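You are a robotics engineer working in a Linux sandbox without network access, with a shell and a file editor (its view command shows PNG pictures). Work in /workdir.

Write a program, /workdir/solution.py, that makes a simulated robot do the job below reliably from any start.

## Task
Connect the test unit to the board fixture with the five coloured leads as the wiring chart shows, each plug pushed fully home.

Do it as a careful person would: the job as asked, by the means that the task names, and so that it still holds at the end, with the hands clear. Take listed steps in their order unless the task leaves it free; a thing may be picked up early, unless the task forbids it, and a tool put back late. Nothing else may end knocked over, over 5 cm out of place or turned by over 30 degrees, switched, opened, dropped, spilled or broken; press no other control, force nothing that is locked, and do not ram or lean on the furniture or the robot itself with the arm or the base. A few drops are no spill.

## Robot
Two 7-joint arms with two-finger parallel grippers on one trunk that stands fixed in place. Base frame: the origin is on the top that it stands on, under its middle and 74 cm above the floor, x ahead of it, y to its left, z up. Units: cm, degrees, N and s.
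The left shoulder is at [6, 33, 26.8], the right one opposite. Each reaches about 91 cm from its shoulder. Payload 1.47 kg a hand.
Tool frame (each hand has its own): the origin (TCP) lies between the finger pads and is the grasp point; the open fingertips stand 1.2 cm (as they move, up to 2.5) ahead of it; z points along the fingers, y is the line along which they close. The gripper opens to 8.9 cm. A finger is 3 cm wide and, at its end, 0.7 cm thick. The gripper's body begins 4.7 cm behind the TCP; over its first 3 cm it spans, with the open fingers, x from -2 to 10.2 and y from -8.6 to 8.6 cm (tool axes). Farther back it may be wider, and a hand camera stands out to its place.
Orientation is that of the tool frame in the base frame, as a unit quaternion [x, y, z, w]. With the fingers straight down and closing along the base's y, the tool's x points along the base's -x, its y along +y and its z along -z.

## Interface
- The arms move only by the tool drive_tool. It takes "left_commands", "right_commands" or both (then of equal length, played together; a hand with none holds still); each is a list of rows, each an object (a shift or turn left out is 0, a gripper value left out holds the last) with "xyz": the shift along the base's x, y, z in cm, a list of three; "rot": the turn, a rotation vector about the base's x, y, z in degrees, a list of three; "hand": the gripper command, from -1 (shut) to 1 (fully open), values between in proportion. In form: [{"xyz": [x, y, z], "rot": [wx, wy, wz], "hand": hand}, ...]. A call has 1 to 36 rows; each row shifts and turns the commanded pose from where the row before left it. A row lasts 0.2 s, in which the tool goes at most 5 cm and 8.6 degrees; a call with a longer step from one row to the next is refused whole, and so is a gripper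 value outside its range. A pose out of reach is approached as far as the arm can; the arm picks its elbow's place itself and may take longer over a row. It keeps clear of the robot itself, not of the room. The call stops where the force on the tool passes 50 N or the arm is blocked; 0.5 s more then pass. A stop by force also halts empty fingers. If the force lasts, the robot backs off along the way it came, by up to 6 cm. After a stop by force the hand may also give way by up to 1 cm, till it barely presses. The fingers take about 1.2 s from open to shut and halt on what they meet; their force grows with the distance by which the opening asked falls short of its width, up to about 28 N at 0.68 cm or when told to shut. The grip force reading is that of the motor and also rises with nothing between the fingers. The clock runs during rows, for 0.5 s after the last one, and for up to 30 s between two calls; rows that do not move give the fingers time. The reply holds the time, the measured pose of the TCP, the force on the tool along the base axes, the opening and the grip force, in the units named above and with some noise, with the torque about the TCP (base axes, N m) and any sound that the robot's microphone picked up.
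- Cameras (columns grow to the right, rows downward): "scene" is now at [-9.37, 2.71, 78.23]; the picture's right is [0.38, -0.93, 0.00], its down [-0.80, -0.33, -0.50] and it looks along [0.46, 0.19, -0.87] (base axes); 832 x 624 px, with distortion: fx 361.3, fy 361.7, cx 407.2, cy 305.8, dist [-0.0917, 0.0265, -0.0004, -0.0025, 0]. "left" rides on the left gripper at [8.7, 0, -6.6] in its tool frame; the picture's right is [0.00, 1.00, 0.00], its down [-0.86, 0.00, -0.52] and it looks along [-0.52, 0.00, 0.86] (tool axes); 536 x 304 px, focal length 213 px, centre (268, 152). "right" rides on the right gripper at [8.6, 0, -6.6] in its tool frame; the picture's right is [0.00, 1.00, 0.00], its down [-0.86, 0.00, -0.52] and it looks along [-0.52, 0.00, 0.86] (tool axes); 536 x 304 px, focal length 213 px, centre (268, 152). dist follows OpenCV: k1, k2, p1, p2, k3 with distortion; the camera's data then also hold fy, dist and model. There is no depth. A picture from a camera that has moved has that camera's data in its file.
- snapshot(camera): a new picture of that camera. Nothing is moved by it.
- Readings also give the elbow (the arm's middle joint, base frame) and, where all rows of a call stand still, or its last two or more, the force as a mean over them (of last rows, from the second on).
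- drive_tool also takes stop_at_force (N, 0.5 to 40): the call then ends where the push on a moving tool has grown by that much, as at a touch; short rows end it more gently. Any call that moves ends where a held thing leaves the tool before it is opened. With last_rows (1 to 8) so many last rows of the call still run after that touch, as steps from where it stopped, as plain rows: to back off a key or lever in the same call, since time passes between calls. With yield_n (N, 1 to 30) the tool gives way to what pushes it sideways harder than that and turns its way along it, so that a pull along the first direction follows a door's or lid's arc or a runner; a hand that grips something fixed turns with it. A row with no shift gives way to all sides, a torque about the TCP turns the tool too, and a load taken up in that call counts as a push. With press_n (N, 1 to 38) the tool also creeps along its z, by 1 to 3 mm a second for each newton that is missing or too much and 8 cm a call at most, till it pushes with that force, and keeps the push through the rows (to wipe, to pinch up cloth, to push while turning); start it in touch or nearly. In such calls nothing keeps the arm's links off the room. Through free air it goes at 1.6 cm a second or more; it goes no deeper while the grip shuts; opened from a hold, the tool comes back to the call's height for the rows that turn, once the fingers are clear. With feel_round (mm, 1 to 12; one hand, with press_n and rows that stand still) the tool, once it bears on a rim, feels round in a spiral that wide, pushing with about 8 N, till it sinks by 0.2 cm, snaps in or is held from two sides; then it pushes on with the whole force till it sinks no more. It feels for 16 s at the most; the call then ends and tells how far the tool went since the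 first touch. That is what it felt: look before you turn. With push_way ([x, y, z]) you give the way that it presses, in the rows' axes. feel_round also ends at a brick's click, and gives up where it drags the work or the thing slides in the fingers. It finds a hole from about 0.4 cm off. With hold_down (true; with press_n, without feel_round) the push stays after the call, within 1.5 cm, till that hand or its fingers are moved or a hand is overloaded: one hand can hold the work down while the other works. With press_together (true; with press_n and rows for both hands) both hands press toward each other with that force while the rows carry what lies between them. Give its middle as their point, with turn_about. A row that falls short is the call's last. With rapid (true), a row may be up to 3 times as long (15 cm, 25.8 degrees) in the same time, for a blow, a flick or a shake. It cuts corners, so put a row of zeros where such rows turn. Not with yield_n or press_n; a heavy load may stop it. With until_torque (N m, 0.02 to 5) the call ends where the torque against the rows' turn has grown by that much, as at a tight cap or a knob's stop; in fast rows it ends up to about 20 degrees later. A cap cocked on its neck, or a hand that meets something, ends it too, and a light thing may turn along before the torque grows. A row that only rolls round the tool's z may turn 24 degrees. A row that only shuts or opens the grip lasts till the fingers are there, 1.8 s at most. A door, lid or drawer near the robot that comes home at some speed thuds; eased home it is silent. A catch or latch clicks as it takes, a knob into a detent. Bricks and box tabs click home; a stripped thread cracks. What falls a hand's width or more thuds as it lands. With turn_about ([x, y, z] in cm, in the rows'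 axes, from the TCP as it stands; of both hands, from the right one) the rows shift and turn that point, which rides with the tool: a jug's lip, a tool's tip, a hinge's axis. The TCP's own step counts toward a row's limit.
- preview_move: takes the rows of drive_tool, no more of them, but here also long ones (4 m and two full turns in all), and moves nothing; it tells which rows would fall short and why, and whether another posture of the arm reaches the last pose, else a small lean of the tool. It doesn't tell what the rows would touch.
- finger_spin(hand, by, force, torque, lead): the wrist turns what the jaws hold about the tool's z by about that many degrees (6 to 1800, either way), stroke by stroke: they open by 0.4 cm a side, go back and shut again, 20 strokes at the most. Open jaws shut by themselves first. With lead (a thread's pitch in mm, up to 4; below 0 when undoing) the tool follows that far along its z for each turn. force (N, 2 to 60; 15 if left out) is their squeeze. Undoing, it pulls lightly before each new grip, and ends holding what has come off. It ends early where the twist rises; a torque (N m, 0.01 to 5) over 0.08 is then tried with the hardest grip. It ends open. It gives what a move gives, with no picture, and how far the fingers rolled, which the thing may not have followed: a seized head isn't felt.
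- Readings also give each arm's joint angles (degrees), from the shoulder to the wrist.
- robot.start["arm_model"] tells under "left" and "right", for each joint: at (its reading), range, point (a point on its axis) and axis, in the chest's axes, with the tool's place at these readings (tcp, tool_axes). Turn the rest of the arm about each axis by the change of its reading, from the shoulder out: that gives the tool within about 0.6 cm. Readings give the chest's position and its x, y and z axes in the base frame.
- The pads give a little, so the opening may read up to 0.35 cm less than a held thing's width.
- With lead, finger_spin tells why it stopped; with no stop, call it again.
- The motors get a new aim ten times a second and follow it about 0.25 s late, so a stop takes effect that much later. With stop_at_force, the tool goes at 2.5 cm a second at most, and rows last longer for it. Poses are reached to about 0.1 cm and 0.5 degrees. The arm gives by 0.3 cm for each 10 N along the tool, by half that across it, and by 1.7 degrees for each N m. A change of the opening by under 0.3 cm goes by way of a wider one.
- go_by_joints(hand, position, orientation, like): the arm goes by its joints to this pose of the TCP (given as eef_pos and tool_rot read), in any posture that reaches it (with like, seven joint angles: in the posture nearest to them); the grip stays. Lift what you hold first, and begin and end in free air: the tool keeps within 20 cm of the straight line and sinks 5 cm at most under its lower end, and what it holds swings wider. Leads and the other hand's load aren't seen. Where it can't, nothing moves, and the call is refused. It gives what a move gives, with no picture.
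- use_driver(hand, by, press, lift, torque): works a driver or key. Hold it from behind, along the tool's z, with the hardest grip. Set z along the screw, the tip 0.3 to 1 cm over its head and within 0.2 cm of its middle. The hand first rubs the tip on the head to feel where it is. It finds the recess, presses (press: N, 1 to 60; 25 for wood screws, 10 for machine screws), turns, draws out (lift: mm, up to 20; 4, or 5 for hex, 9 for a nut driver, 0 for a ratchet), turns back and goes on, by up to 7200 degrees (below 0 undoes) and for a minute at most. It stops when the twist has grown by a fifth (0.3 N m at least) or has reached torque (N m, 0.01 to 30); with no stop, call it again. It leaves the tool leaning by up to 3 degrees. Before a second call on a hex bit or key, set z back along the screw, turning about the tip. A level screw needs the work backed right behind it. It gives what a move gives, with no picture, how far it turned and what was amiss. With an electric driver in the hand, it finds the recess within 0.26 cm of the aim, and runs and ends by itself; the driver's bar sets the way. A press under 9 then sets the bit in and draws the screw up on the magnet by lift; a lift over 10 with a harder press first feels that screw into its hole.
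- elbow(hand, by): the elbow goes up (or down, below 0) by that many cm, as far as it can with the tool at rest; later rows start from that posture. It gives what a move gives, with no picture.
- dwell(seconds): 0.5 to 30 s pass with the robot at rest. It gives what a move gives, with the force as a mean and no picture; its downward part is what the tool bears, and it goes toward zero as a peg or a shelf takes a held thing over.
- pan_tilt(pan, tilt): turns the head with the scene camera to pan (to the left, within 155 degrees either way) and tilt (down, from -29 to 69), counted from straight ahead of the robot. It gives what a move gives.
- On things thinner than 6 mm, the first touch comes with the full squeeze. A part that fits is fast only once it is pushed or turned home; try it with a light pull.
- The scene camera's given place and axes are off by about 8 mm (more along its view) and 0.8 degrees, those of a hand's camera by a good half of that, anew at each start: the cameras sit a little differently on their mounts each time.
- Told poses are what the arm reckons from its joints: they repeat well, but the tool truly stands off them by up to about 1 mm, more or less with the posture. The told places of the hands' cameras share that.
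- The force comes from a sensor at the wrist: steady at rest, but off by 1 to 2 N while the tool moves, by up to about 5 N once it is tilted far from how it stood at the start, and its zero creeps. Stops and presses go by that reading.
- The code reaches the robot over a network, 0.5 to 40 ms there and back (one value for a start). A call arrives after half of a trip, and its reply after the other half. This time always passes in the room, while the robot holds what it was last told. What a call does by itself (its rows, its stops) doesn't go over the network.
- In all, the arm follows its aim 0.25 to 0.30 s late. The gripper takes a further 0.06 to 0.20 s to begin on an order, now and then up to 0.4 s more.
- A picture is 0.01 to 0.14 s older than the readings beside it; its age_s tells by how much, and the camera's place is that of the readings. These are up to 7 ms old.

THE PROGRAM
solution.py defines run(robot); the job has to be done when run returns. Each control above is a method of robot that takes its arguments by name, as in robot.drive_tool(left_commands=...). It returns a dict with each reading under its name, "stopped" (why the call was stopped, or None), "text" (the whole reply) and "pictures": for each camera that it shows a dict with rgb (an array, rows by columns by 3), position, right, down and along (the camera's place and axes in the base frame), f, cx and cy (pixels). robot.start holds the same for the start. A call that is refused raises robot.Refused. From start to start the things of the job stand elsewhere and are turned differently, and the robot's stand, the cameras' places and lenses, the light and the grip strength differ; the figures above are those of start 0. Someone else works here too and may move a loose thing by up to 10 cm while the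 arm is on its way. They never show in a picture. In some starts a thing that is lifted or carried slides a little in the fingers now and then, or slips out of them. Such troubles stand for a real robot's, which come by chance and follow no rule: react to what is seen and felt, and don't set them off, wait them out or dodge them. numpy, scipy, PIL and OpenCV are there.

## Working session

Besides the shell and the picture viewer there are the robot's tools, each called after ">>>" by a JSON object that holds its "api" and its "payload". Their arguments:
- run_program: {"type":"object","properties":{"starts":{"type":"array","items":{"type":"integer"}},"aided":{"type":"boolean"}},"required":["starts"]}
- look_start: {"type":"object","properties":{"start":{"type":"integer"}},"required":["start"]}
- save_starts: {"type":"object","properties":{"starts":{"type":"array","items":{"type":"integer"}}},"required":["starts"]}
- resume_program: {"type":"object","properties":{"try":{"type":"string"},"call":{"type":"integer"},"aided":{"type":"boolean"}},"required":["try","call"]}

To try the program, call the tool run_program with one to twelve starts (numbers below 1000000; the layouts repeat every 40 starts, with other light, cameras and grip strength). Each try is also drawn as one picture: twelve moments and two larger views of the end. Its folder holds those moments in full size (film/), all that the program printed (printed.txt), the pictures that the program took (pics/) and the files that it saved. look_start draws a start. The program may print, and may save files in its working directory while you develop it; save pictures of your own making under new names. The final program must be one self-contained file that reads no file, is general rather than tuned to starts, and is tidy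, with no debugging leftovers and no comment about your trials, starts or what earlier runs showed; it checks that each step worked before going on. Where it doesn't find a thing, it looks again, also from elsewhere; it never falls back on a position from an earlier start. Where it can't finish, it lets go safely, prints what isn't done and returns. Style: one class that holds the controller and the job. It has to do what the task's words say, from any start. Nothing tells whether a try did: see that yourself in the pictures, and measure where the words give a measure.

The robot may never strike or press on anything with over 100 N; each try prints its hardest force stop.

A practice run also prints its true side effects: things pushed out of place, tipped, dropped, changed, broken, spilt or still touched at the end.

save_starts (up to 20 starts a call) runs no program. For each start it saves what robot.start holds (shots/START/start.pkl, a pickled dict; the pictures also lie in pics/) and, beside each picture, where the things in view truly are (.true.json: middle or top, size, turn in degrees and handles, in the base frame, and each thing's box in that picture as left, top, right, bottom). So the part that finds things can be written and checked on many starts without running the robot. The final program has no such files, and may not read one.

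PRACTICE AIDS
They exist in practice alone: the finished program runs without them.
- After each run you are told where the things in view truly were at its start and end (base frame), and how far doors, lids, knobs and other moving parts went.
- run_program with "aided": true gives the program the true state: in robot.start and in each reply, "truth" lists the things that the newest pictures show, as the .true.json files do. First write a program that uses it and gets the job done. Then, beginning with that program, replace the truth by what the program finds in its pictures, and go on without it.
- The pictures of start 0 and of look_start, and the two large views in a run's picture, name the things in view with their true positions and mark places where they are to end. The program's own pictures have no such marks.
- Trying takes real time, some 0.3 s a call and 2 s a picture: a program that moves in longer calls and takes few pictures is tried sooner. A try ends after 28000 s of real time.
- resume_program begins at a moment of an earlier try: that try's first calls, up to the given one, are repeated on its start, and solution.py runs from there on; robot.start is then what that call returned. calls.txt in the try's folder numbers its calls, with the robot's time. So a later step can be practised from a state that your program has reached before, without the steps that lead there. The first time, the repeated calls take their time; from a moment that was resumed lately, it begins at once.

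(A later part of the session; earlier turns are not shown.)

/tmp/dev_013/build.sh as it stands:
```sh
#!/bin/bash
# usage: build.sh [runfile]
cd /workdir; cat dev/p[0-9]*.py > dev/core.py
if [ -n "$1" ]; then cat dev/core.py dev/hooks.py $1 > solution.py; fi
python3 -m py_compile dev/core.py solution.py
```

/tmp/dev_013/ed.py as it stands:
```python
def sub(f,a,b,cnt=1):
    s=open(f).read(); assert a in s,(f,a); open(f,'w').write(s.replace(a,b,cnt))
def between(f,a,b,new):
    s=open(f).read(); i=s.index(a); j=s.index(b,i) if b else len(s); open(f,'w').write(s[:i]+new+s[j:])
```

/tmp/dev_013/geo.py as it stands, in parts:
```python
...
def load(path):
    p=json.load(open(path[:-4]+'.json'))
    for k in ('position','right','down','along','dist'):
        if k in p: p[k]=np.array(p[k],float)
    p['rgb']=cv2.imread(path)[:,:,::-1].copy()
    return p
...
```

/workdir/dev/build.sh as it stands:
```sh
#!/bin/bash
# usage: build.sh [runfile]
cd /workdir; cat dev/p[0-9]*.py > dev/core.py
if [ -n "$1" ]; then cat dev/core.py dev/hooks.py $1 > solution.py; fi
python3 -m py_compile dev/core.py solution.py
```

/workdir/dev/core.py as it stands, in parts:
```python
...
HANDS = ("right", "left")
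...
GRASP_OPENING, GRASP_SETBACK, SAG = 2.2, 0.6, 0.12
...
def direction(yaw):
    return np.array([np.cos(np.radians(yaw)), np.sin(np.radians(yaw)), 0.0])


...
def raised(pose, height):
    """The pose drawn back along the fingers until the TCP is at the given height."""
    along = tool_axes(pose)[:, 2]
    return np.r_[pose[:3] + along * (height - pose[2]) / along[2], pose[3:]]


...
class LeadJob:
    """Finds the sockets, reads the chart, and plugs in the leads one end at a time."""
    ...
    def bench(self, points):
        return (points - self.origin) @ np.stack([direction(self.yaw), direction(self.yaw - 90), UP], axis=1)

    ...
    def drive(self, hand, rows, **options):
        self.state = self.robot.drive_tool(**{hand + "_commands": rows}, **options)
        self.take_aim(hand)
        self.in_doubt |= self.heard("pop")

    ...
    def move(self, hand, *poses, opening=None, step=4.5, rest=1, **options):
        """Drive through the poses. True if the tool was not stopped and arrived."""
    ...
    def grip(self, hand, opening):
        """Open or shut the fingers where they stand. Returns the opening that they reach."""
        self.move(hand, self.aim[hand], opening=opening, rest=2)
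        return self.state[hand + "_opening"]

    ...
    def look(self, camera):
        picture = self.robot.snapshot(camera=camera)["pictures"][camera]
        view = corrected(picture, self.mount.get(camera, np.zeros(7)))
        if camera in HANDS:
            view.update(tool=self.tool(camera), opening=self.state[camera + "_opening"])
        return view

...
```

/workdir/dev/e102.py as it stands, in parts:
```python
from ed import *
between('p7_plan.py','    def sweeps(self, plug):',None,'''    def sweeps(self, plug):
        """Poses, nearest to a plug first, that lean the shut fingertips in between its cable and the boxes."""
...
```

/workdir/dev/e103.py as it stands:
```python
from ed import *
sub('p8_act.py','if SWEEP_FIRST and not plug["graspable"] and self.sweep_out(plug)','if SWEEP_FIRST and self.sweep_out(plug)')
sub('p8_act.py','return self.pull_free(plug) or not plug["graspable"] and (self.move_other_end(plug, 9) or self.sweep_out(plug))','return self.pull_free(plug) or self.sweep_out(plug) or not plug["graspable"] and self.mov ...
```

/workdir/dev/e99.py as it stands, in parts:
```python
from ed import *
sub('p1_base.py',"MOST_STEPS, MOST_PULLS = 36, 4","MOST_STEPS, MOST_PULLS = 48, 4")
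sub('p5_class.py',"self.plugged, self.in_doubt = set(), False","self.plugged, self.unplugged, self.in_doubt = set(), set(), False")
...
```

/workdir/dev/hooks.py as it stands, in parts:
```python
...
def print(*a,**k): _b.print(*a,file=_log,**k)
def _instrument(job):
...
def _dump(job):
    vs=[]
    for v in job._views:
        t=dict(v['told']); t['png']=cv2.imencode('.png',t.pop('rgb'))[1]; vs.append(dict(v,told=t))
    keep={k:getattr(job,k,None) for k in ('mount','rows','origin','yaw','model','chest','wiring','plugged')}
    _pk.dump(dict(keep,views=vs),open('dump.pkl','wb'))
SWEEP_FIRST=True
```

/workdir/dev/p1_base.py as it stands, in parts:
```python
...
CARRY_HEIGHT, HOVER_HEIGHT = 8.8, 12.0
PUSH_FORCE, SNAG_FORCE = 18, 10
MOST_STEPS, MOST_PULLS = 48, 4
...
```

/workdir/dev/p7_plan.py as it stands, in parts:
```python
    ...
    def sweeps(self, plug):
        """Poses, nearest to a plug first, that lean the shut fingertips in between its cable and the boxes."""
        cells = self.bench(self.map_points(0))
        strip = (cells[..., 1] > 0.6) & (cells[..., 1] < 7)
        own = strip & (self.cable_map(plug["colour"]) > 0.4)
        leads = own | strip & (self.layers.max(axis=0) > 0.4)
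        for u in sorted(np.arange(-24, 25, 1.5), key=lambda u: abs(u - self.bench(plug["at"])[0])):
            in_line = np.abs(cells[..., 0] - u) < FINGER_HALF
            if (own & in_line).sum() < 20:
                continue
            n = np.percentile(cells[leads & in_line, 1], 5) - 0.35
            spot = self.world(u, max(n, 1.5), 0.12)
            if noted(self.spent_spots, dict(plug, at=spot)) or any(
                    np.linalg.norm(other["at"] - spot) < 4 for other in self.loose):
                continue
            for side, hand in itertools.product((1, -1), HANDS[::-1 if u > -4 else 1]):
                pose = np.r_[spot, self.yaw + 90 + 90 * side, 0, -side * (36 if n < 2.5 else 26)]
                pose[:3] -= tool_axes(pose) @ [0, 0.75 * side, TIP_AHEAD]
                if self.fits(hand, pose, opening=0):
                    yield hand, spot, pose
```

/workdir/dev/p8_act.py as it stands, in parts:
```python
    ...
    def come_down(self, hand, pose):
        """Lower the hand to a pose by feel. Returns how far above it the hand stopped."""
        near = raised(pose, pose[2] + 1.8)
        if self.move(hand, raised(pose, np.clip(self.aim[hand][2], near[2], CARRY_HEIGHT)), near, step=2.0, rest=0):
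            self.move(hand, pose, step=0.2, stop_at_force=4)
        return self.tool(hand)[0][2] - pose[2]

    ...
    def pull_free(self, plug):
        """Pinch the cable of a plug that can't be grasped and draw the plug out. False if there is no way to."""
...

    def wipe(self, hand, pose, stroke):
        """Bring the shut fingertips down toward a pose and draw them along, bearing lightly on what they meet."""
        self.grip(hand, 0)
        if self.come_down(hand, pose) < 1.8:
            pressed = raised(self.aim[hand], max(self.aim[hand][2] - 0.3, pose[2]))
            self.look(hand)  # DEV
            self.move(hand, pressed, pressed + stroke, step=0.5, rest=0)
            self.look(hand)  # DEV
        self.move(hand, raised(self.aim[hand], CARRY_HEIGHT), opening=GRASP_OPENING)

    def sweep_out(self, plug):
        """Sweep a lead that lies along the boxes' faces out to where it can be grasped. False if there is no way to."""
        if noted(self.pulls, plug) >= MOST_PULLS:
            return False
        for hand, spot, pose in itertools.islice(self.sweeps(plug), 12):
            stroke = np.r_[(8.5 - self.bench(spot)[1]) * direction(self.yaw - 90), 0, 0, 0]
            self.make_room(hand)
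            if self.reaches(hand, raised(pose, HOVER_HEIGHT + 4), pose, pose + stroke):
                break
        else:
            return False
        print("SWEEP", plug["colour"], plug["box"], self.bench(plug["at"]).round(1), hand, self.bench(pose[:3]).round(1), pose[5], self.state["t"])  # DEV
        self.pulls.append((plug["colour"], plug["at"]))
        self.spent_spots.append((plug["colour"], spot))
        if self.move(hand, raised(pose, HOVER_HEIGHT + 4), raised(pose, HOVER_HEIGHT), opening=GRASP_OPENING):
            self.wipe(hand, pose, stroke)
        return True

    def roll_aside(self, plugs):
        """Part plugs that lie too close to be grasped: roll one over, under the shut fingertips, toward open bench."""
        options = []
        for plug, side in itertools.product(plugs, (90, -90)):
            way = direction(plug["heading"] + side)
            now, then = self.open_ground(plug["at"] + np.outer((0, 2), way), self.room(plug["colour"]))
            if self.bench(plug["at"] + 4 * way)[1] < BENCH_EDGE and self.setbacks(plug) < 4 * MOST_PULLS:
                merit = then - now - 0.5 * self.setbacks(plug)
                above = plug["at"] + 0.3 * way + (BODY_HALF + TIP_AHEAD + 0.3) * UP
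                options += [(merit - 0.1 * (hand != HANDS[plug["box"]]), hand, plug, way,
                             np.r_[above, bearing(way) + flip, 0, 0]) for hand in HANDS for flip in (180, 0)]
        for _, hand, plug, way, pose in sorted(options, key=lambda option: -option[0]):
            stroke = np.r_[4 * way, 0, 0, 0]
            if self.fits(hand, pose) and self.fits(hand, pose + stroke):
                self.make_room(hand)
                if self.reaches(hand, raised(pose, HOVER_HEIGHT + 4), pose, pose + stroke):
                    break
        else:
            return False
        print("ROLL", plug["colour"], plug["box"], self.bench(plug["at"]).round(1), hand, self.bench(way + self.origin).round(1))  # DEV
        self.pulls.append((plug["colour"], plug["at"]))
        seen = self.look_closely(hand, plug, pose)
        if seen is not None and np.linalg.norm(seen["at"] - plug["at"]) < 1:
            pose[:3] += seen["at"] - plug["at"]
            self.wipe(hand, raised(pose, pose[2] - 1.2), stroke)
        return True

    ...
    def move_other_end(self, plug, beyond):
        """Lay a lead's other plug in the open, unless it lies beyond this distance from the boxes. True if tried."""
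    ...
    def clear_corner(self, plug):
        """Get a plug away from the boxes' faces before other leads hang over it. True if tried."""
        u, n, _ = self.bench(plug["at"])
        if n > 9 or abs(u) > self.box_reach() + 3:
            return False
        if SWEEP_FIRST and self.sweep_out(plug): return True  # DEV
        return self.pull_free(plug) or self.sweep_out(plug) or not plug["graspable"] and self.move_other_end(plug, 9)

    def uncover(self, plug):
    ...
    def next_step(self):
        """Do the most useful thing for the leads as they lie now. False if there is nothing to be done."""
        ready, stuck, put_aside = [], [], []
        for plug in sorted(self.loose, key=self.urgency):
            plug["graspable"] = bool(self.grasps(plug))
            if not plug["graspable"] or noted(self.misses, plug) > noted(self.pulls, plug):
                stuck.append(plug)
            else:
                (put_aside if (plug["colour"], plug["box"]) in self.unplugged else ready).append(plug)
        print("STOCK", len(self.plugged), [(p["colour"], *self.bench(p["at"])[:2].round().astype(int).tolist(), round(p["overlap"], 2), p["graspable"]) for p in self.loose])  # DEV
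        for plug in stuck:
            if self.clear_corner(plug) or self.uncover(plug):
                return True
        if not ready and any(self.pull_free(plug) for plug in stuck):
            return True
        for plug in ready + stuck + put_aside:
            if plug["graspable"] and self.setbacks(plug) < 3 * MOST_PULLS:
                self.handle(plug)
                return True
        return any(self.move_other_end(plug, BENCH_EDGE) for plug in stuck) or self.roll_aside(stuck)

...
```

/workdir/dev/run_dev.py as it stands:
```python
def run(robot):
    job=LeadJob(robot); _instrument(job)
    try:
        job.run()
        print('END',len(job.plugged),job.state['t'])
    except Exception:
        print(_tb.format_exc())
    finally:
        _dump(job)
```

```bash
cd /workdir && grep -A9 -h -E "^(SWEEP|ROLL)" runs/027_start*/log.txt | cut -c1-170 | sed 's/q\[[^]]*\]//' | head -150
```

```text
SWEEP black 1 [15.9  2.2  0.6] left [10.5  2.4  2.6] -36.0 49.9
  [54.2] l ->[10.39  9.14 12.  ] h90 e[-0.16  0.01  0.  ] F[0.6, 1.1, 0.0] o2.2    
  [55.8] l ->[10.39  9.14 12.  ] h90 e[0. 0. 0.] F[0.51, 1.05, -0.16] o0.0    
  [57.3] l ->[10.56  3.72  4.32] h90 e[ 0.04  0.04 -0.06] F[0.9, 1.1, -0.2] o0.0    
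  [60.3] l ->[10.46  2.39  2.56] h90 e[-0.05 -0.01 -0.02] F[0.6, 1.1, 0.0] o0.0    
  [63.8] l ->[10.45  9.35  2.59] h90 e[-0.01 -0.    0.01] F[0.6, 1.5, 0.4] o0.0    
  [65.0] l ->[10.47 13.87  8.77] h90 e[-0.01  0.01 -0.03] F[0.4, 1.2, -0.4] o2.2    
  [66.1] l ->[10.44 19.79 17.06] h90 e[-0.07  0.    0.06] F[0.6, 0.9, -0.4] o2.2    
  [70.1] l ->[21.05 18.6  23.92] h0 e[ 0.11 -0.04 -0.08] F[0.1, -0.1, 0.0] o8.88    
  [72.8] r ->[-20.99  18.6   24.01] h-0 e[ 0.08 -0.06  0.01] F[0.1, 0.0, -0.1] o8.88    
--
SWEEP green 0 [-14.2   2.2   0.6] right [-9.   2.4  2.6] -36.0 50.0
  [54.5] r ->[-9.05  9.21 11.96] h90 e[-0.04 -0.04 -0.04] F[0.1, 0.8, 2.3] o2.2    
  [56.0] r ->[-9.06  9.21 11.95] h90 e[ 0.   -0.01 -0.01] F[0.39, 0.82, 2.33] o0.0    
  [57.6] r ->[-8.9   3.67  4.44] h90 e[0.07 0.07 0.06] F[0.2, 0.5, 2.5] o0.0    
  [60.8] r ->[-9.07  2.36  2.64] h90 e[-0.05 -0.04  0.06] F[0.0, 0.9, 2.4] o0.0    
  [64.5] r ->[-9.01  9.29  2.59] h90 e[0.02 0.06 0.01] F[-0.5, 1.3, 4.0] o0.0    
  [65.7] r ->[-9.06 13.87  8.81] h90 e[ 0.03 -0.09  0.01] F[-0.1, 0.7, 2.4] o2.2    
  [66.9] r ->[-9.15 19.66 16.98] h90 e[-0.15  0.05 -0.02] F[0.0, 0.6, 2.0] o2.2    
  [70.9] r ->[-20.91  18.52  24.01] h-0 e[0.08 0.06 0.01] F[0.2, 0.0, 0.1] o8.88    
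  [72.5] l ->[20.99 18.52 23.95] h-0 e[ 0.01 -0.02 -0.05] F[0.3, 0.1, -0.1] o8.88    
--
SWEEP green 0 [-14.4   7.6   0.6] left [-0.   6.2  2.7] -26.0 77.3
  [81.1] l ->[-0.   10.59 11.95] h90 e[-0.09  0.09 -0.05] F[-1.8, 1.0, -0.3] o2.16    
  [82.7] l ->[ 0.   10.59 11.95] h90 e[0.01 0.   0.  ] F[-2.01, 0.94, -0.47] o0.0    
  [84.3] l ->[0.07 7.08 4.55] h90 e[0.07 0.03 0.05] F[-2.0, 1.0, -0.3] o0.0    
  [87.3] l ->[-0.07  6.2   2.67] h90 e[-0.03 -0.07 -0.03] F[-1.8, 1.1, -0.6] o0.0    
  [89.3] l ->[-0.04  9.01  2.68] h90 e[ 0.06 -0.02 -0.02] F[-2.1, 0.8, -0.4] o0.0    
  [90.6] l ->[-0.06 11.94  8.81] h90 e[-0.04 -0.01  0.01] F[-2.0, 1.2, -0.3] o2.2    
  [91.8] l ->[-0.1  15.94 16.96] h90 e[-0.   -0.06 -0.04] F[-2.2, 0.9, -0.6] o2.2    
  [95.4] l ->[21.12 18.45 24.01] h0 e[0.05 0.12 0.01] F[-0.1, -0.1, -0.3] o8.88    
  [97.5] r ->[-21.02  18.4   23.98] h0 e[-0.08  0.06 -0.02] F[0.4, -0.2, 0.0] o8.88    
--
SWEEP blue 0 [-17.1   8.9   0.6] left [9.  6.3 2.7] -26.0 102.9
  [106.9] l ->[ 9.1  10.76 12.07] h90 e[0.01 0.14 0.07] F[-2.0, 0.9, -0.6] o2.16    
  [108.5] l ->[ 9.1  10.76 12.08] h90 e[0.   0.   0.01] F[-2.01, 1.03, -0.52] o0.0    
  [110.1] l ->[8.97 7.21 4.46] h90 e[-0.01 -0.03 -0.04] F[-1.5, 1.1, -0.5] o0.0    
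  [112.9] l ->[8.95 6.35 2.64] h90 e[-0.02 -0.06 -0.06] F[-1.9, 1.1, -0.6] o0.0    
  [114.9] l ->[8.91 9.04 2.8 ] h90 e[ 0.02 -0.07  0.1 ] F[-2.0, 1.4, -0.2] o0.0    
  [116.2] l ->[ 8.95 11.95  8.74] h90 e[ 0.03  0.05 -0.06] F[-2.1, 1.1, -0.3] o2.2    
  [117.3] l ->[ 8.95 15.95 16.98] h90 e[-0.02  0.02 -0.02] F[-2.0, 1.1, -0.7] o2.2    
  [121.0] l ->[21.09 18.56 24.02] h0 e[0.11 0.02 0.02] F[0.1, 0.1, -0.1] o8.84    
  [123.1] r ->[-20.99  18.39  23.98] h0 e[-0.07  0.09 -0.02] F[0.2, 0.5, -0.1] o8.88    
--
SWEEP green 0 [-14.6   7.5   0.6] left [15.   5.4  2.7] -26.0 127.8
  [131.6] l ->[14.97  9.94 12.01] h90 e[-0.03 -0.    0.01] F[-2.1, 1.1, -0.5] o2.2    
  [133.2] l ->[14.97  9.94 12.01] h90 e[0. 0. 0.] F[-1.96, 1.11, -0.59] o0.0    
  [134.8] l ->[15.05  6.34  4.54] h90 e[0.06 0.01 0.04] F[-2.0, 1.3, -0.8] o0.0    
  [137.8] l ->[15.08  5.44  2.61] h90 e[ 0.07  0.05 -0.09] F[-2.0, 1.4, -0.6] o0.0    
  [140.0] l ->[15.02  8.97  2.74] h90 e[-0.05 -0.03  0.04] F[-2.1, 1.4, -0.3] o0.0    
  [141.3] l ->[15.09 11.88  8.84] h90 e[-0.01  0.09  0.04] F[-2.1, 1.1, -1.0] o2.2    
  [142.5] l ->[15.05 15.78 16.98] h90 e[-0.07 -0.03 -0.02] F[-2.0, 1.3, -0.6] o2.2    
  [146.1] l ->[20.98 18.61 23.99] h0 e[ 0.07 -0.09 -0.01] F[0.1, 0.4, -0.3] o8.88    
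  [148.2] r ->[-21.    18.4   24.02] h0 e[-0.07  0.07  0.02] F[0.3, 0.4, -0.1] o8.88    
--
SWEEP blue 0 [-17.1   8.9   0.6] left [19.5  6.4  2.7] -26.0 153.5
  [157.3] l ->[19.54 10.83 11.94] h90 e[-0.02  0.08 -0.06] F[-2.0, 1.1, -0.6] o2.16    
  [158.9] l ->[19.53 10.8  12.  ] h90 e[-0.02  0.01  0.06] F[-1.94, 1.11, -0.65] o0.0    
  [160.5] l ->[19.59  7.23  4.53] h90 e[0.06 0.07 0.03] F[-2.0, 1.1, -0.8] o0.0    
  [163.5] l ->[19.48  6.37  2.63] h90 e[ 0.   -0.03 -0.07] F[-2.1, 1.0, -0.7] o0.0    
  [165.6] l ->[19.5   8.98  2.69] h90 e[ 0.02  0.01 -0.01] F[-2.4, 1.6, -0.1] o0.0    
  [166.8] l ->[19.48 11.99  8.84] h90 e[-0.01 -0.01  0.04] F[-1.8, 0.8, -0.7] o2.2    
  [168.1] l ->[19.4  15.97 16.99] h90 e[-0.05 -0.03 -0.01] F[-2.2, 1.1, -0.6] o2.2    
  [171.9] l ->[21.05 18.42 23.99] h0 e[-0.02  0.09 -0.01] F[0.0, 0.2, -0.2] o8.84    
  [174.7] r ->[-20.95  18.61  24.05] h-0 e[ 0.12 -0.04  0.05] F[0.3, 0.1, -0.1] o8.88    
--
SWEEP yellow 0 [-7.7  3.4  0.6] left [-3.   3.9  2.7] -26.0 48.9
  [52.6] l ->[-2.96  8.49 11.92] h90 e[ 0.05  0.01 -0.08] F[0.3, 0.3, 0.6] o2.21    
  [54.1] l ->[-2.95  8.48 11.96] h90 e[0.   0.01 0.04] F[0.31, 0.08, 0.74] o0.0    
  [55.6] l ->[-2.99  4.76  4.49] h90 e[-0.03  0.03 -0.01] F[0.5, -0.4, 0.4] o0.0    
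  [58.4] l ->[-3.05  3.92  2.73] h90 e[-0.04 -0.04  0.03] F[0.5, -0.1, 0.7] o0.0    
  [61.1] l ->[-3.    8.8   2.73] h90 e[-0.04  0.11  0.03] F[-0.9, 1.0, 4.5] o0.0    
  [62.3] l ->[-3.   11.86  8.78] h90 e[ 0.05 -0.06 -0.02] F[0.3, -0.1, 0.2] o2.21    
  [63.4] l ->[-3.02 15.9  17.04] h90 e[-0.02 -0.03  0.04] F[0.3, 0.1, 0.3] o2.21    
  [67.1] l ->[21.07 18.56 23.89] h-0 e[ 0.1   0.01 -0.11] F[0.3, -0.2, 0.3] o8.87    
  [69.2] r ->[-21.    18.48  24.04] h0 e[-0.02  0.02  0.04] F[0.2, -0.2, -0.1] o8.87    
--
SWEEP green 1 [23.6  2.6  0.6] left [19.5  3.3  2.6] -36.0 50.3
  [54.7] l ->[19.48 10.19 12.  ] h90 e[-0.   -0.02  0.  ] F[-0.3, 0.6, -0.8] o2.19    
  [56.3] l ->[19.51 10.25 11.96] h90 e[ 0.06 -0.02 -0.04] F[0.16, 0.37, -0.69] o0.0    
  [57.8] l ->[19.49  4.66  4.41] h90 e[-0.   -0.01  0.03] F[0.0, 0.3, -0.7] o0.0    
  [60.9] l ->[19.45  3.29  2.62] h90 e[-0.07  0.    0.04] F[0.0, 0.4, -0.5] o0.0    
  [64.3] l ->[19.49  9.33  2.58] h90 e[ 0.05 -0.   -0.  ] F[-0.2, 0.6, -0.4] o0.0    
  [65.4] l ->[19.52 13.87  8.78] h90 e[ 0.04  0.01 -0.02] F[0.2, 0.4, -0.6] o2.19    
  [66.6] l ->[19.47 19.9  17.02] h90 e[-0.01 -0.06  0.02] F[0.0, 0.6, -0.8] o2.19    
  [70.6] l ->[21.1  18.54 24.  ] h-0 e[0.1  0.04 0.  ] F[-0.5, -0.1, -0.3] o8.88    
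  [73.3] r ->[-20.99  18.54  23.98] h-0 e[ 0.04 -0.02 -0.02] F[-0.2, -0.2, -0.1] o8.88    
--
SWEEP green 0 [-11.5   4.4   0.6] right [-7.5  4.4  2.7] -26.0 58.6
  [62.4] r ->[-7.46  8.83 11.94] h90 e[-0.03  0.08 -0.06] F[-0.1, 0.2, 0.5] o2.21    
  [63.9] r ->[-7.5   8.88 11.95] h90 e[ 0.01 -0.06  0.01] F[-0.36, 0.05, 0.44] o0.0    
  [65.4] r ->[-7.41  5.19  4.54] h90 e[0.02 0.11 0.04] F[-0.6, 0.1, 0.7] o0.0    
  [68.4] r ->[-7.56  4.39  2.64] h90 e[-0.03 -0.05 -0.06] F[-0.1, 0.2, 0.7] o0.0    
  [71.1] r ->[-7.56  8.92  2.7 ] h89 e[-0.03  0.03  0.  ] F[-0.4, 0.1, 0.7] o0.0    
  [72.3] r ->[-7.66 11.82  8.78] h90 e[-0.09 -0.03 -0.02] F[-0.6, 0.4, 0.0] o2.21    
  [73.6] r ->[-7.64 15.88 17.04] h90 e[ 0.12 -0.    0.04] F[-0.4, 0.3, 0.5] o2.21    
  [77.1] r ->[-21.01  18.47  24.05] h0 e[-0.03  0.02  0.05] F[-0.1, 0.0, 0.1] o8.88    
  [78.7] l ->[20.9  18.57 24.01] h-0 e[-0.02 -0.12  0.01] F[0.5, -0.2, -0.1] o8.88    
--
SWEEP blue 0 [-19.1   5.9   0.6] right [-15.    6.    2.7] -26.0 140.8
  [144.8] r ->[-15.02  10.59  12.04] h90 e[ 0.01 -0.03  0.04] F[0.1, -0.1, 0.6] o2.21    
  [146.6] r ->[-15.02  10.59  12.03] h90 e[ 0.    0.   -0.01] F[-0.3, -0.02, 0.54] o0.0    
  [148.1] r ->[-15.03   6.86   4.49] h90 e[-0.05  0.   -0.01] F[-0.2, 0.1, 0.5] o0.0    
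  [150.8] r ->[-15.06   6.07   2.7 ] h90 e[-0.01 -0.08  0.  ] F[-0.6, -0.1, 0.3] o0.0    
  [152.8] r ->[-15.05   8.93   2.7 ] h90 e[-0.02  0.04  0.  ] F[-0.5, 0.1, 0.6] o0.0    
  [154.0] r ->[-15.08  11.84   8.78] h90 e[-0.04  0.02 -0.02] F[-0.6, 0.3, 0.3] o2.21    
  [155.1] r ->[-15.01  15.84  17.08] h90 e[0.07 0.06 0.08] F[-0.3, 0.4, 0.8] o2.21    
  [158.8] r ->[-21.13  18.51  23.97] h-0 e[-0.08 -0.1  -0.03] F[0.0, 0.2, -0.2] o8.88    
  [160.4] l ->[20.97 18.44 24.01] h-0 e[-0.06  0.02  0.01] F[0.3, -0.1, -0.6] o8.88    
--
SWEEP blue 1 [22.1  1.   0.6] left [18.   2.4  2.6] -36.0 96.8
  [101.2] l ->[18.04  9.2  11.99] h90 e[ 0.02  0.03 -0.01] F[0.0, -0.4, 0.1] o2.24    
  [102.8] l ->[18.03  9.2  11.98] h90 e[ 0.   -0.01 -0.01] F[-0.13, -0.19, 0.06] o0.0    
  [104.3] l ->[18.03  3.7   4.45] h90 e[ 0.04 -0.    0.07] F[0.0, -0.1, 0.3] o0.0    
  [107.5] l ->[17.98  2.53  2.66] h91 e[ 0.1  -0.13  0.08] F[0.2, -1.3, 3.1] o0.0    
  [111.1] l ->[18.15  9.12  2.61] h91 e[-0.13  0.37  0.03] F[-1.6, 1.5, 5.3] o0.0    
  [112.2] l ->[18.01 13.73  8.69] h90 e[-0.01 -0.18 -0.11] F[0.0, 0.1, 0.2] o2.2    
  [113.4] l ->[17.91 19.65 16.96] h90 e[-0.05 -0.05 -0.04] F[-0.3, 0.2, 0.1] o2.2    
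  [117.4] l ->[21.14 18.53 23.95] h0 e[ 0.12  0.08 -0.05] F[0.0, 0.0, -0.1] o8.89    
  [119.5] r ->[-20.95  18.43  24.01] h-0 e[-0.02  0.09  0.01] F[0.0, 0.0, -0.3] o8.89    
--
ROLL green 1 [25.8 14.8  0.6] left [-0.1  1.   0. ]
  [474.2] l ->[25.73 15.1  12.  ] h-7 e[-0.03  0.02  0.  ] F[-0.11, 0.25, -0.18] o2.2    
closeup green [25.91 14.85  0.65] -7 0.9 0.0
  [476.1] l ->[25.73 15.1  12.  ] h-7 e[0. 0. 0.] F[-0.02, 0.3, 0.21] o0.0    
  [477.7] l ->[25.91 15.17  4.67] h-6 e[ 0.04  0.01 -0.03] F[0.5, 0.1, 0.0] o0.0    
  [479.7] l ->[25.93 15.17  3.79] h-7 e[0.05 0.02 0.89] F[0.0, 0.3, 1.0] o0.0  NOT-ARRIVED stopped in row 7 (left hand): the force on the to
  [481.2] l ->[25.84 16.31  3.78] h-7 e[-1.74  2.27  0.29] F[-0.4, -0.2, 1.0] o0.0  NOT-ARRIVED stopped in row 5 (left hand): the force on t
  [482.4] l ->[25.92 16.28  8.8 ] h-7 e[0.05 0.1  0.  ] F[0.0, 0.2, 0.1] o2.2    
  [483.5] l ->[25.84 16.28 16.94] h-7 e[-0.01 -0.04 -0.06] F[-0.1, 0.1, 0.0] o2.2    
  [485.2] l ->[21.02 18.49 24.02] h0 e[0.   0.02 0.02] F[-0.1, 0.2, 0.1] o8.89    
--
ROLL yellow 1 [25.5 13.4  0.6] left [-0.3 -0.9  0. ]
  [496.9] l ->[25.39 13.05 12.  ] h-160 e[-0.05 -0.01  0.  ] F[0.19, 0.36, -0.42] o2.16    
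closeup yellow [25.63 13.46  0.65] 17 0.84 0.0
  [498.8] l ->[25.39 13.04 12.01] h-160 e[0.   0.01 0.01] F[-0.08, 0.29, 0.0] o0.0    
  [500.4] l ->[25.57 13.16  4.73] h-160 e[0.01 0.04 0.03] F[-0.1, 0.5, 0.1] o0.0    
  [502.5] l ->[25.57 13.17  3.77] h-160 e[0.02 0.03 0.87] F[-0.1, 0.2, 0.7] o0.0  NOT-ARRIVED stopped in row 8 (left hand): the force on the
  [505.1] l ->[24.14  9.41  3.8 ] h-160 e[-0.05 -0.06  0.33] F[-2.9, -2.4, 8.1] o0.0    
  [506.2] l ->[24.23  9.41  8.46] h-160 e[ 0.08  0.04 -0.34] F[-0.2, 0.2, 0.2] o2.2    
  [507.4] l ->[24.18  9.31 17.03] h-160 e[-0.11  0.05  0.03] F[0.1, 0.2, 0.3] o2.2    
  [513.2] l ->[21.03 18.59 24.05] h-0 e[ 0.08 -0.04  0.05] F[0.3, 0.3, -0.1] o8.89    
--
ROLL green 1 [26.  13.9  0.6] left [-0.  1.  0.]
  [520.5] l ->[26.   14.11 11.94] h-1 e[ 0.    0.06 -0.06] F[0.2, 0.33, -0.3] o2.16    
closeup green [25.96 13.89  0.65] -1 0.89 0.0
  [522.3] l ->[26.02 14.11 11.94] h-1 e[0.01 0.01 0.  ] F[-0.13, 0.24, -0.01] o0.0    
  [523.9] l ->[25.93 14.27  4.73] h-1 e[ 0.04 -0.08  0.03] F[0.0, 0.1, 0.0] o0.0    
  [526.0] l ->[25.96 14.24  3.78] h-1 e[ 0.04 -0.04  0.88] F[0.0, 0.2, 0.5] o0.0  NOT-ARRIVED stopped in row 8 (left hand): the force on the
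  [528.6] l ->[25.85 18.26  3.4 ] h-1 e[-0.02 -0.04 -0.08] F[-0.1, 0.1, -0.1] o0.0    
```

```bash
cd /workdir && cat dev/run_resume.py dev/resume_from.txt; grep -n -E " 47[0-9]\.| 46[5-9]\.| 48[0-3]\." runs/027_start216/calls.txt | head -30; grep -c -h -E "^ROLL" runs/0*/log.txt | paste -sd+ | bc; grep -l -E "^ROLL" runs/0*/log.txt; grep -A6 -E "^ROLL" runs/027_start216/log.txt | grep -i stopped | cut -c100-300
```

```text
def run(robot):
    import os,json
    D=_pk.load(open(open('/workdir/dev/resume_from.txt').read().strip()+'/dump.pkl','rb'))
    st=dict(robot.start); st.setdefault('arm_model',{h:{k:v.tolist() for k,v in D['model'][h].items()} for h in HANDS}); 
    robot.start.update(st)
    job=LeadJob(robot); _instrument(job)
    for k in ('mount','rows','origin','yaw','model','chest','wiring'): setattr(job,k,D[k])
    job.in_doubt=True; job.survey=lambda:None
    try:
        job.run()
        print('END',len(job.plugged),job.state['t'])
    except Exception:
        print(_tb.format_exc())
    finally:
        _dump(job)
/workdir/runs/021_start129
239:239 465.1 s drive_tool
240:240 467.9 s drive_tool
241:241 467.9 s snapshot
242:242 467.9 s snapshot
243:243 472.4 s drive_tool
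244:244 472.5 s preview_move
245:245 474.2 s drive_tool
246:246 474.2 s snapshot
247:247 476.1 s drive_tool
248:248 477.7 s drive_tool
249:249 479.7 s drive_tool
250:250 479.7 s snapshot
251:251 481.2 s drive_tool
252:252 481.2 s snapshot
253:253 482.4 s drive_tool
254:254 483.5 s drive_tool
runs/018_start43/log.txt
runs/019_start83/log.txt
runs/021_start129/log.txt
runs/023_start163/log.txt
runs/023_start176/log.txt
runs/027_start216/log.txt
  43 -51] NOT-ARRIVED stopped in row 7 (left hand): the force on the tool changed by as much as was asked; the c 
1  -7  44 -50] NOT-ARRIVED stopped in row 5 (left hand): the force on the tool passed its limit at 50 N (the readings 
 12  42 142] NOT-ARRIVED stopped in row 8 (left hand): the force on the tool changed by as much as was asked; the c 
 -2  43 -49] NOT-ARRIVED stopped in row 8 (left hand): the force on the tool changed by as much as was asked; the c bash: bc: command not found
```

```bash
cd /workdir && for d in 018_start43 019_start83 021_start129 023_start163 023_start176; do echo == $d; grep -A8 -E "^ROLL" runs/$d/log.txt | sed 's/q\[[^]]*\]//' | grep -E "ROLL|o0.0" | awk 'NR<=15' | cut -c1-150; done; ls runs/027_start216/pics | tail -40 | head -30
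```

```text
== 018_start43
ROLL red 0 [-28.1  23.7   0.6] left [-0. -1.  0.]
  [381.1] l ->[-28.02  23.37  11.91] h-180 e[0.   0.01 0.  ] F[-0.17, -0.35, 0.84] o0.0    
  [382.6] l ->[-28.18  23.46   4.68] h-180 e[-0.01 -0.05 -0.02] F[0.0, -0.4, 1.1] o0.0    
  [384.5] l ->[-28.12  23.43   3.74] h-180 e[0.01 0.01 0.84] F[0.2, 0.0, 1.6] o0.0  NOT-ARRIVED stopped in row 7 (left hand): the force on the tool ch
  [386.9] l ->[-28.08  19.48   3.83] h-179 e[0.08 0.01 0.39] F[1.0, 2.6, 9.7] o0.0    
== 019_start83
ROLL red 0 [-28.5  23.6   0.6] left [-0. -1.  0.]
  [379.1] l ->[-28.58  23.26  11.9 ] h-179 e[0.01 0.01 0.  ] F[0.19, 0.12, -0.09] o0.0    
  [380.6] l ->[-28.39  23.4    4.67] h-179 e[ 0.03  0.03 -0.03] F[0.3, 0.1, 0.0] o0.0    
  [382.5] l ->[-28.41  23.38   3.74] h-179 e[0.01 0.03 0.84] F[0.2, -0.1, 0.5] o0.0  NOT-ARRIVED stopped in row 7 (left hand): the force on the tool c
  [384.9] l ->[-28.33  19.49   3.84] h-179 e[0.17 0.02 0.4 ] F[1.5, 4.1, 10.7] o0.0    
== 021_start129
ROLL black 1 [18.4  9.9  0.6] left [0.5 0.8 0. ]
  [827.4] l ->[18.62 10.09 12.02] h34 e[0.   0.   0.01] F[0.22, 0.3, 0.44] o0.0    
  [829.0] l ->[18.61 10.21  4.72] h33 e[ 0.05 -0.04  0.02] F[0.1, 0.4, 0.8] o0.0    
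  [830.7] l ->[18.61 10.11  4.09] h33 e[-0.02  0.03  1.19] F[-0.2, 0.8, 2.6] o0.0  NOT-ARRIVED stopped in row 6 (left hand): the force on the tool cha
  [833.3] l ->[20.78 13.5   3.75] h33 e[ 0.02 -0.05 -0.04] F[0.1, 0.1, 0.4] o0.0    
ROLL black 1 [18.3  9.2  0.6] left [0.5 0.8 0. ]
  [847.3] l ->[18.46  9.4  11.99] h33 e[0. 0. 0.] F[0.24, 0.25, 0.37] o0.0    
  [848.9] l ->[18.47  9.31  4.65] h33 e[-0.    0.06 -0.05] F[0.3, 0.3, 0.3] o0.0    
  [850.9] l ->[18.43  9.39  3.74] h33 e[ 0.03 -0.02  0.84] F[0.0, 0.5, 0.7] o0.0  NOT-ARRIVED stopped in row 7 (left hand): the force on the tool chan
  [853.4] l ->[20.67 12.68  3.46] h33 e[-0.    0.1   0.02] F[0.3, 0.4, 0.6] o0.0    
ROLL black 1 [18.2  9.9  0.6] left [0.5 0.8 0. ]
  [869.1] l ->[18.39 10.22 12.08] h32 e[ 0.01  0.   -0.01] F[0.23, 0.3, 0.27] o0.0    
  [870.7] l ->[18.62  9.93  4.63] h33 e[ 0.03  0.04 -0.07] F[0.3, 0.2, 0.3] o0.0    
  [872.7] l ->[18.61  9.92  3.75] h33 e[0.02 0.04 0.85] F[0.0, 0.6, 0.9] o0.0  NOT-ARRIVED stopped in row 7 (left hand): the force on the tool changed
  [875.3] l ->[20.69 13.32  3.38] h33 e[-0.04 -0.07 -0.07] F[0.1, 0.4, 0.5] o0.0    
== 023_start163
ROLL red 0 [-29.2  23.7   0.6] left [-0.1 -1.   0. ]
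  [384.3] l ->[-29.21  23.38  11.91] h-174 e[ 0.    0.01 -0.01] F[0.15, -0.12, 0.19] o0.0    
  [385.9] l ->[-29.31  23.44   4.76] h-174 e[-0.02 -0.04  0.06] F[0.3, 0.0, 0.4] o0.0    
  [388.0] l ->[-29.33  23.43   3.74] h-174 e[-0.04 -0.04  0.84] F[0.3, 0.3, 0.8] o0.0  NOT-ARRIVED stopped in row 8 (left hand): the force on the tool
  [390.3] l ->[-29.72  19.44   3.41] h-174 e[ 0.02  0.04 -0.03] F[0.3, 0.1, -0.1] o0.0    
== 023_start176
ROLL yellow 1 [22.1 18.   0.6] left [-0.2 -1.   0. ]
  [469.7] l ->[21.92 17.7  12.11] h-166 e[0.   0.   0.01] F[-0.15, -0.05, 0.61] o0.0    
  [471.3] l ->[21.97 17.82  4.61] h-166 e[-0.06 -0.01 -0.09] F[-0.2, 0.3, 1.0] o0.0    
  [473.5] l ->[22.02 17.88  3.7 ] h-166 e[ 0.02 -0.02  0.8 ] F[-0.2, 0.0, 1.2] o0.0  NOT-ARRIVED stopped in row 8 (left hand): the force on the tool c
  [475.9] l ->[20.95 14.13  3.76] h-166 e[ 0.03 -0.14  0.36] F[-3.0, -1.7, 9.6] o0.0    
309_left.json
309_left.png
315_right.json
315_right.png
316_left.json
316_left.png
320_left.json
320_left.png
324_left.json
324_left.png
326_left.json
326_left.png
331_right.json
331_right.png
332_left.json
332_left.png
337_left.json
337_left.png
341_left.json
341_left.png
352_right.json
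352_right.png
353_left.json
353_left.png
358_left.json
358_left.png
362_left.json
362_left.png
374_right.json
374_right.png
```

```bash
cd /workdir && cat > dev/run_roll.py <<'EOF'
def run(robot):
    D=_pk.load(open('/workdir/runs/027_start216/dump.pkl','rb'))
    st=dict(robot.start); st.setdefault('arm_model',{h:{k:v.tolist() for k,v in D['model'][h].items()} for h in HANDS}); 
    robot.start.update(st)
    job=LeadJob(robot); _instrument(job)
    for k in ('mount','rows','origin','yaw','model','chest','wiring'): setattr(job,k,D[k])
    try:
        hand='left'
        way=direction(job.aim[hand][3]+180)
        print(job.bench(way+job.origin), job.bench(job.aim[hand][:3]))
        job.look(hand)
        job.move(hand, job.aim[hand], rest=2, press_n=5)
        for i in range(4):
            job.move(hand, job.aim[hand]+np.r_[way,0,0,0], step=0.25, rest=0, press_n=5)
            print(job.state['text'][:600])
            job.look(hand)
        job.move(hand, raised(job.aim[hand], 12), opening=GRASP_OPENING)
        job.look(hand)
    except Exception:
        print(_tb.format_exc())
    finally:
        _dump(job)
EOF
dev/build.sh dev/run_roll.py
```

```text
(no output)
```

>>> {"api": "resume_program", "payload": {"try": "027_start216", "call": 249}}

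```text
start 216: the program ran to its end; ended at 488 s after 12 calls; force stops 0; side effects: none; picture: runs/028_start216/film.png
truly, at the start (base frame, cm): yellow test lead middle [55.4, 18.7, 0.3]; yellow plug middle [37.9, 3.1, 0.7], turned 77.0 degrees; yellow plug middle [71.0, 37.0, 0.7], turned 83.0 degrees; red test lead middle [46.7, 15.6, 0.4]; red plug middle [30.4, -2.1, 0.7], turned 168.0 degrees; red plug middle [64.4, 31.8, 0.7], turned 26.0 degrees; green test lead middle [43.0, 12.3, 0.3]; green plug middle [23.6, -2.2, 0.7], turned 179.0 degrees; green plug middle [63.6, 24.9, 0.7], turned 25.0 degrees; black test lead middle [32.2, 17.1, 0.3]; black plug middle [13.5, 1.7, 0.7], turned 21.0 degrees; black plug middle [50.8, 32.5, 0.7], turned 45.0 degrees; blue test lead middle [28.9, 21.4, 0.3]; blue plug middle [10.3, 5.9, 0.7], turned 12.0 degrees; blue plug middle [47.4, 37.0, 0.7], turned 43.0 degrees; wiring chart middle [48.7, 78.1, 13.3], turned 38.0 degrees
truly, at the end (base frame, cm): yellow test lead middle [46.5, 21.1, 1.4]; yellow plug middle [26.4, 19.6, 4.0], turned -161.0 degrees; yellow plug middle [61.9, 37.5, 0.7], turned -50.0 degrees; red test lead middle [37.8, 14.9, 1.9]; red plug middle [21.0, 14.2, 4.0], turned -67.0 degrees; red plug middle [38.7, 31.9, 4.0], turned -34.0 degrees; green test lead middle [48.1, 21.5, 1.1]; green plug middle [31.7, 24.9, 4.0], turned -135.0 degrees; green plug middle [65.4, 34.9, 0.7], turned 30.0 degrees; black test lead middle [41.5, 19.6, 1.9]; black plug middle [23.7, 16.9, 4.0], turned -142.0 degrees; black plug middle [44.1, 37.3, 4.0], turned -148.0 degrees; blue test lead middle [46.5, 24.7, 1.9]; blue plug middle [29.1, 22.3, 4.0], turned -137.0 degrees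; blue plug middle [49.4, 42.6, 4.0], turned -179.0 degrees
```

```bash
cd /workdir && cut -c1-260 runs/028_start216/log.txt; ls runs/028_start216/pics; python3 - <<'EOF'
import glob,cv2,numpy as np
fs=sorted(glob.glob('/workdir/runs/028_start216/pics/*_left.png'))[-6:]
ims=[cv2.imread(f) for f in fs]
cv2.imwrite('/workdir/view/a.png',np.vstack([np.hstack(ims[i:i+2]) for i in (0,2,4)]))
EOF
```

```text
[-0.11702318  0.99312918  0.        ] [25.94667704 15.14555921  3.78      ]
  [480.9] l ->[25.96 15.16  3.77] h-7 e[ 0.02  0.   -0.01] F[-0.87, 0.27, 3.93] o0.0 q[-11  34   8 103  -7  43 -51]   
  [482.2] l ->[25.9  16.13  3.76] h-7 e[ 0.02  0.06 -0.01] F[0.1, 2.2, 4.0] o0.0 q[-10  35   8 101  -7  44 -50]   
t: 482.2
left_eef_pos: [63.98, 36.22, 3.76]
left_tool_rot: [0.9, -0.436, 0.001, -0.003]
left_wrist_force: [0.1, 2.2, 4.0]
left_torque: [0.02, 0.02, -0.02]
left_opening: 0.0
left_finger_force: 22.8
left_joint angles: [-10.5, 35.2, 8.4, 101.3, -7.4, 43.6, -50.0]
left_elbow: [26.91, 36.1, 47.7]
right_eef_pos: [44.76, -19.39, 28.02]
right_tool_rot: [0.924, -0.383, 0.001, -0.002]
right_wrist_force: [-0.1, -0.1, 0.1]
right_torque: [0.03, -0.03, 0.0]
right_opening: 8.84
right_finger_force: 0.1
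right_joint angles: [49.5, -14.8, -27.1, 122.1, -7.0, 71.1, 70.4]
right_elbow: [5.9, -36.81, 56.28]
left joi
  [483.8] l ->[25.73 17.03  3.78] h-7 e[-0.1   0.03  0.02] F[-1.2, 2.1, 4.5] o0.0 q[-10  36   8 100  -8  44 -49]   
t: 483.8
left_eef_pos: [64.5, 35.46, 3.78]
left_tool_rot: [0.9, -0.436, 0.0, -0.003]
left_wrist_force: [-1.2, 2.1, 4.5]
left_torque: [0.05, 0.02, -0.02]
left_opening: 0.0
left_finger_force: 22.5
left_joint angles: [-9.7, 36.1, 8.4, 99.8, -7.5, 44.5, -49.2]
left_elbow: [27.3, 35.8, 47.4]
right_eef_pos: [44.76, -19.39, 28.02]
right_tool_rot: [0.924, -0.383, 0.001, -0.002]
right_wrist_force: [-0.3, 0.1, 0.0]
right_torque: [0.0, -0.06, 0.01]
right_opening: 8.84
right_finger_force: 0.1
right_joint angles: [49.5, -14.8, -27.1, 122.1, -7.0, 71.1, 70.4]
right_elbow: [5.9, -36.81, 56.28]
left joints al
  [485.2] l ->[25.56 18.05  3.79] h-7 e[-0.02 -0.05  0.01] F[-1.9, 2.9, 6.1] o0.0 q[ -9  37   8  98  -8  45 -48]   
t: 485.2
left_eef_pos: [65.1, 34.62, 3.79]
left_tool_rot: [0.9, -0.436, 0.0, -0.004]
left_wrist_force: [-1.9, 2.9, 6.1]
left_torque: [0.03, 0.05, -0.02]
left_opening: 0.0
left_finger_force: 21.5
left_joint angles: [-8.7, 37.1, 8.4, 98.1, -7.7, 45.1, -48.2]
left_elbow: [27.7, 35.6, 47.0]
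right_eef_pos: [44.76, -19.39, 28.02]
right_tool_rot: [0.924, -0.383, 0.001, -0.002]
right_wrist_force: [-0.2, 0.2, 0.0]
right_torque: [-0.01, -0.05, 0.0]
right_opening: 8.84
right_finger_force: 0.2
right_joint angles: [49.5, -14.8, -27.1, 122.1, -7.0, 71.1, 70.4]
right_elbow: [5.9, -36.81, 56.28]
left joints a
  [486.6] l ->[25.35 19.    3.76] h-7 e[-0.1  -0.03 -0.03] F[-2.1, 2.4, 6.1] o0.0 q[ -8  38   8  96  -8  46 -48]   
t: 486.6
left_eef_pos: [65.62, 33.8, 3.76]
left_tool_rot: [0.9, -0.436, -0.001, -0.003]
left_wrist_force: [-2.1, 2.4, 6.1]
left_torque: [0.07, 0.05, -0.01]
left_opening: 0.0
left_finger_force: 21.6
left_joint angles: [-7.9, 38.0, 8.5, 96.4, -7.8, 46.0, -47.5]
left_elbow: [28.01, 35.31, 46.69]
right_eef_pos: [44.76, -19.39, 28.02]
right_tool_rot: [0.924, -0.383, 0.001, -0.002]
right_wrist_force: [-0.3, 0.2, 0.0]
right_torque: [-0.01, -0.06, 0.0]
right_opening: 8.84
right_finger_force: 0.2
right_joint angles: [49.4, -14.8, -27.1, 122.1, -7.0, 71.1, 70.4]
right_elbow: [5.9, -36.81, 56.28]
left jo
  [487.8] l ->[25.29 19.14 11.81] h-7 e[ 0.07 -0.09 -0.19] F[-0.1, 0.0, 0.0] o2.2 q[ -9  31  10  94  -6  56 -49]   
291_left.json
291_left.png
294_left.json
294_left.png
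296_left.json
296_left.png
298_left.json
298_left.png
301_left.json
301_left.png
303_left.json
303_left.png
```

View /workdir/view/a.png

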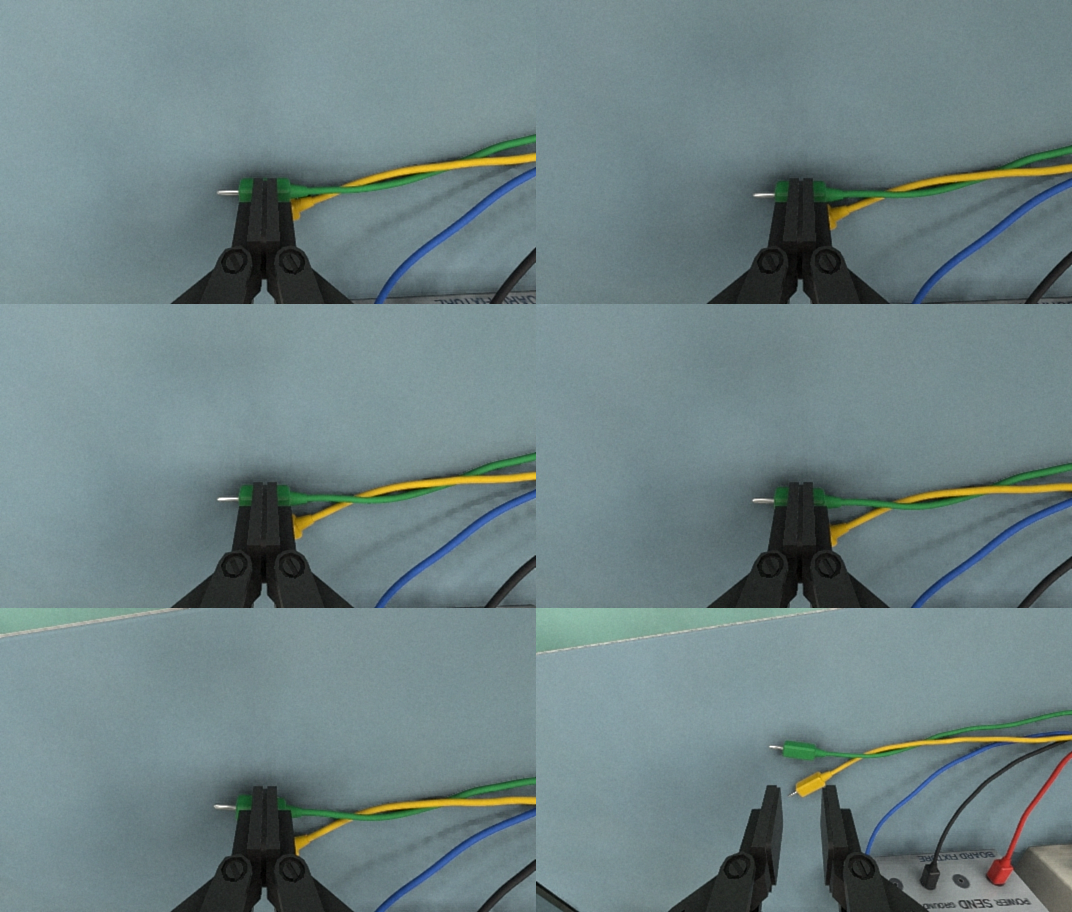

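```bash
cd /workdir/dev && cat > e104.py <<'EOF'
from ed import *
between('p8_act.py','    def wipe(self','    def sweep_out(','''    def wipe(self, hand, pose, stroke):
        """Bring the shut fingertips down toward a pose and draw them along, bearing lightly on what they meet."""
        self.grip(hand, 0)
        if self.come_down(hand, pose) < 1.8:
            self.drive(hand, [{}] * 3, press_n=WIPE_FORCE)
            self.look(hand)  # DEV
            self.move(hand, self.aim[hand] + stroke, step=0.3, rest=0, press_n=WIPE_FORCE)
            self.look(hand)  # DEV
        self.move(hand, raised(self.aim[hand], CARRY_HEIGHT), opening=GRASP_OPENING)

''')
sub('p1_base.py','PUSH_FORCE, SNAG_FORCE = 18, 10','PUSH_FORCE, SNAG_FORCE, WIPE_FORCE = 18, 10, 5')
sub('p8_act.py','''    def roll_aside(self, plugs):
        """Part plugs that lie too close to be grasped: roll one over, under the shut fingertips, toward open bench."""''','''    def slide_aside(self, plugs):
        """Part plugs that lie too close to be grasped: slide one, under the shut fingertips, toward open bench."""''')
sub('p8_act.py','self.roll_aside(stuck)','self.slide_aside(stuck)')
sub('p8_act.py','''        if SWEEP_FIRST and self.sweep_out(plug): return True  # DEV
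        return self.pull_free(plug) or self.sweep_out(plug) or not plug["graspable"] and self.move_other_end(plug, 9)
''','''        means = (self.sweep_out, self.pull_free) if n < 5 else (self.pull_free, self.sweep_out)
        return any(attempt(plug) for attempt in means) or not plug["graspable"] and self.move_other_end(plug, 9)
''')
sub('p7_plan.py','''        for u in sorted(np.arange(-24, 25, 1.5), key=lambda u: abs(u - self.bench(plug["at"])[0])):
''','''        for u in sorted(np.arange(-24, 25, 1.5), key=lambda u: abs(u - self.bench(plug["at"])[0]))[:18]:
''')
sub('hooks.py','SWEEP_FIRST=True','')
EOF
python3 e104.py && ./build.sh dev/run_dev.py
```

```text
(no output)
```

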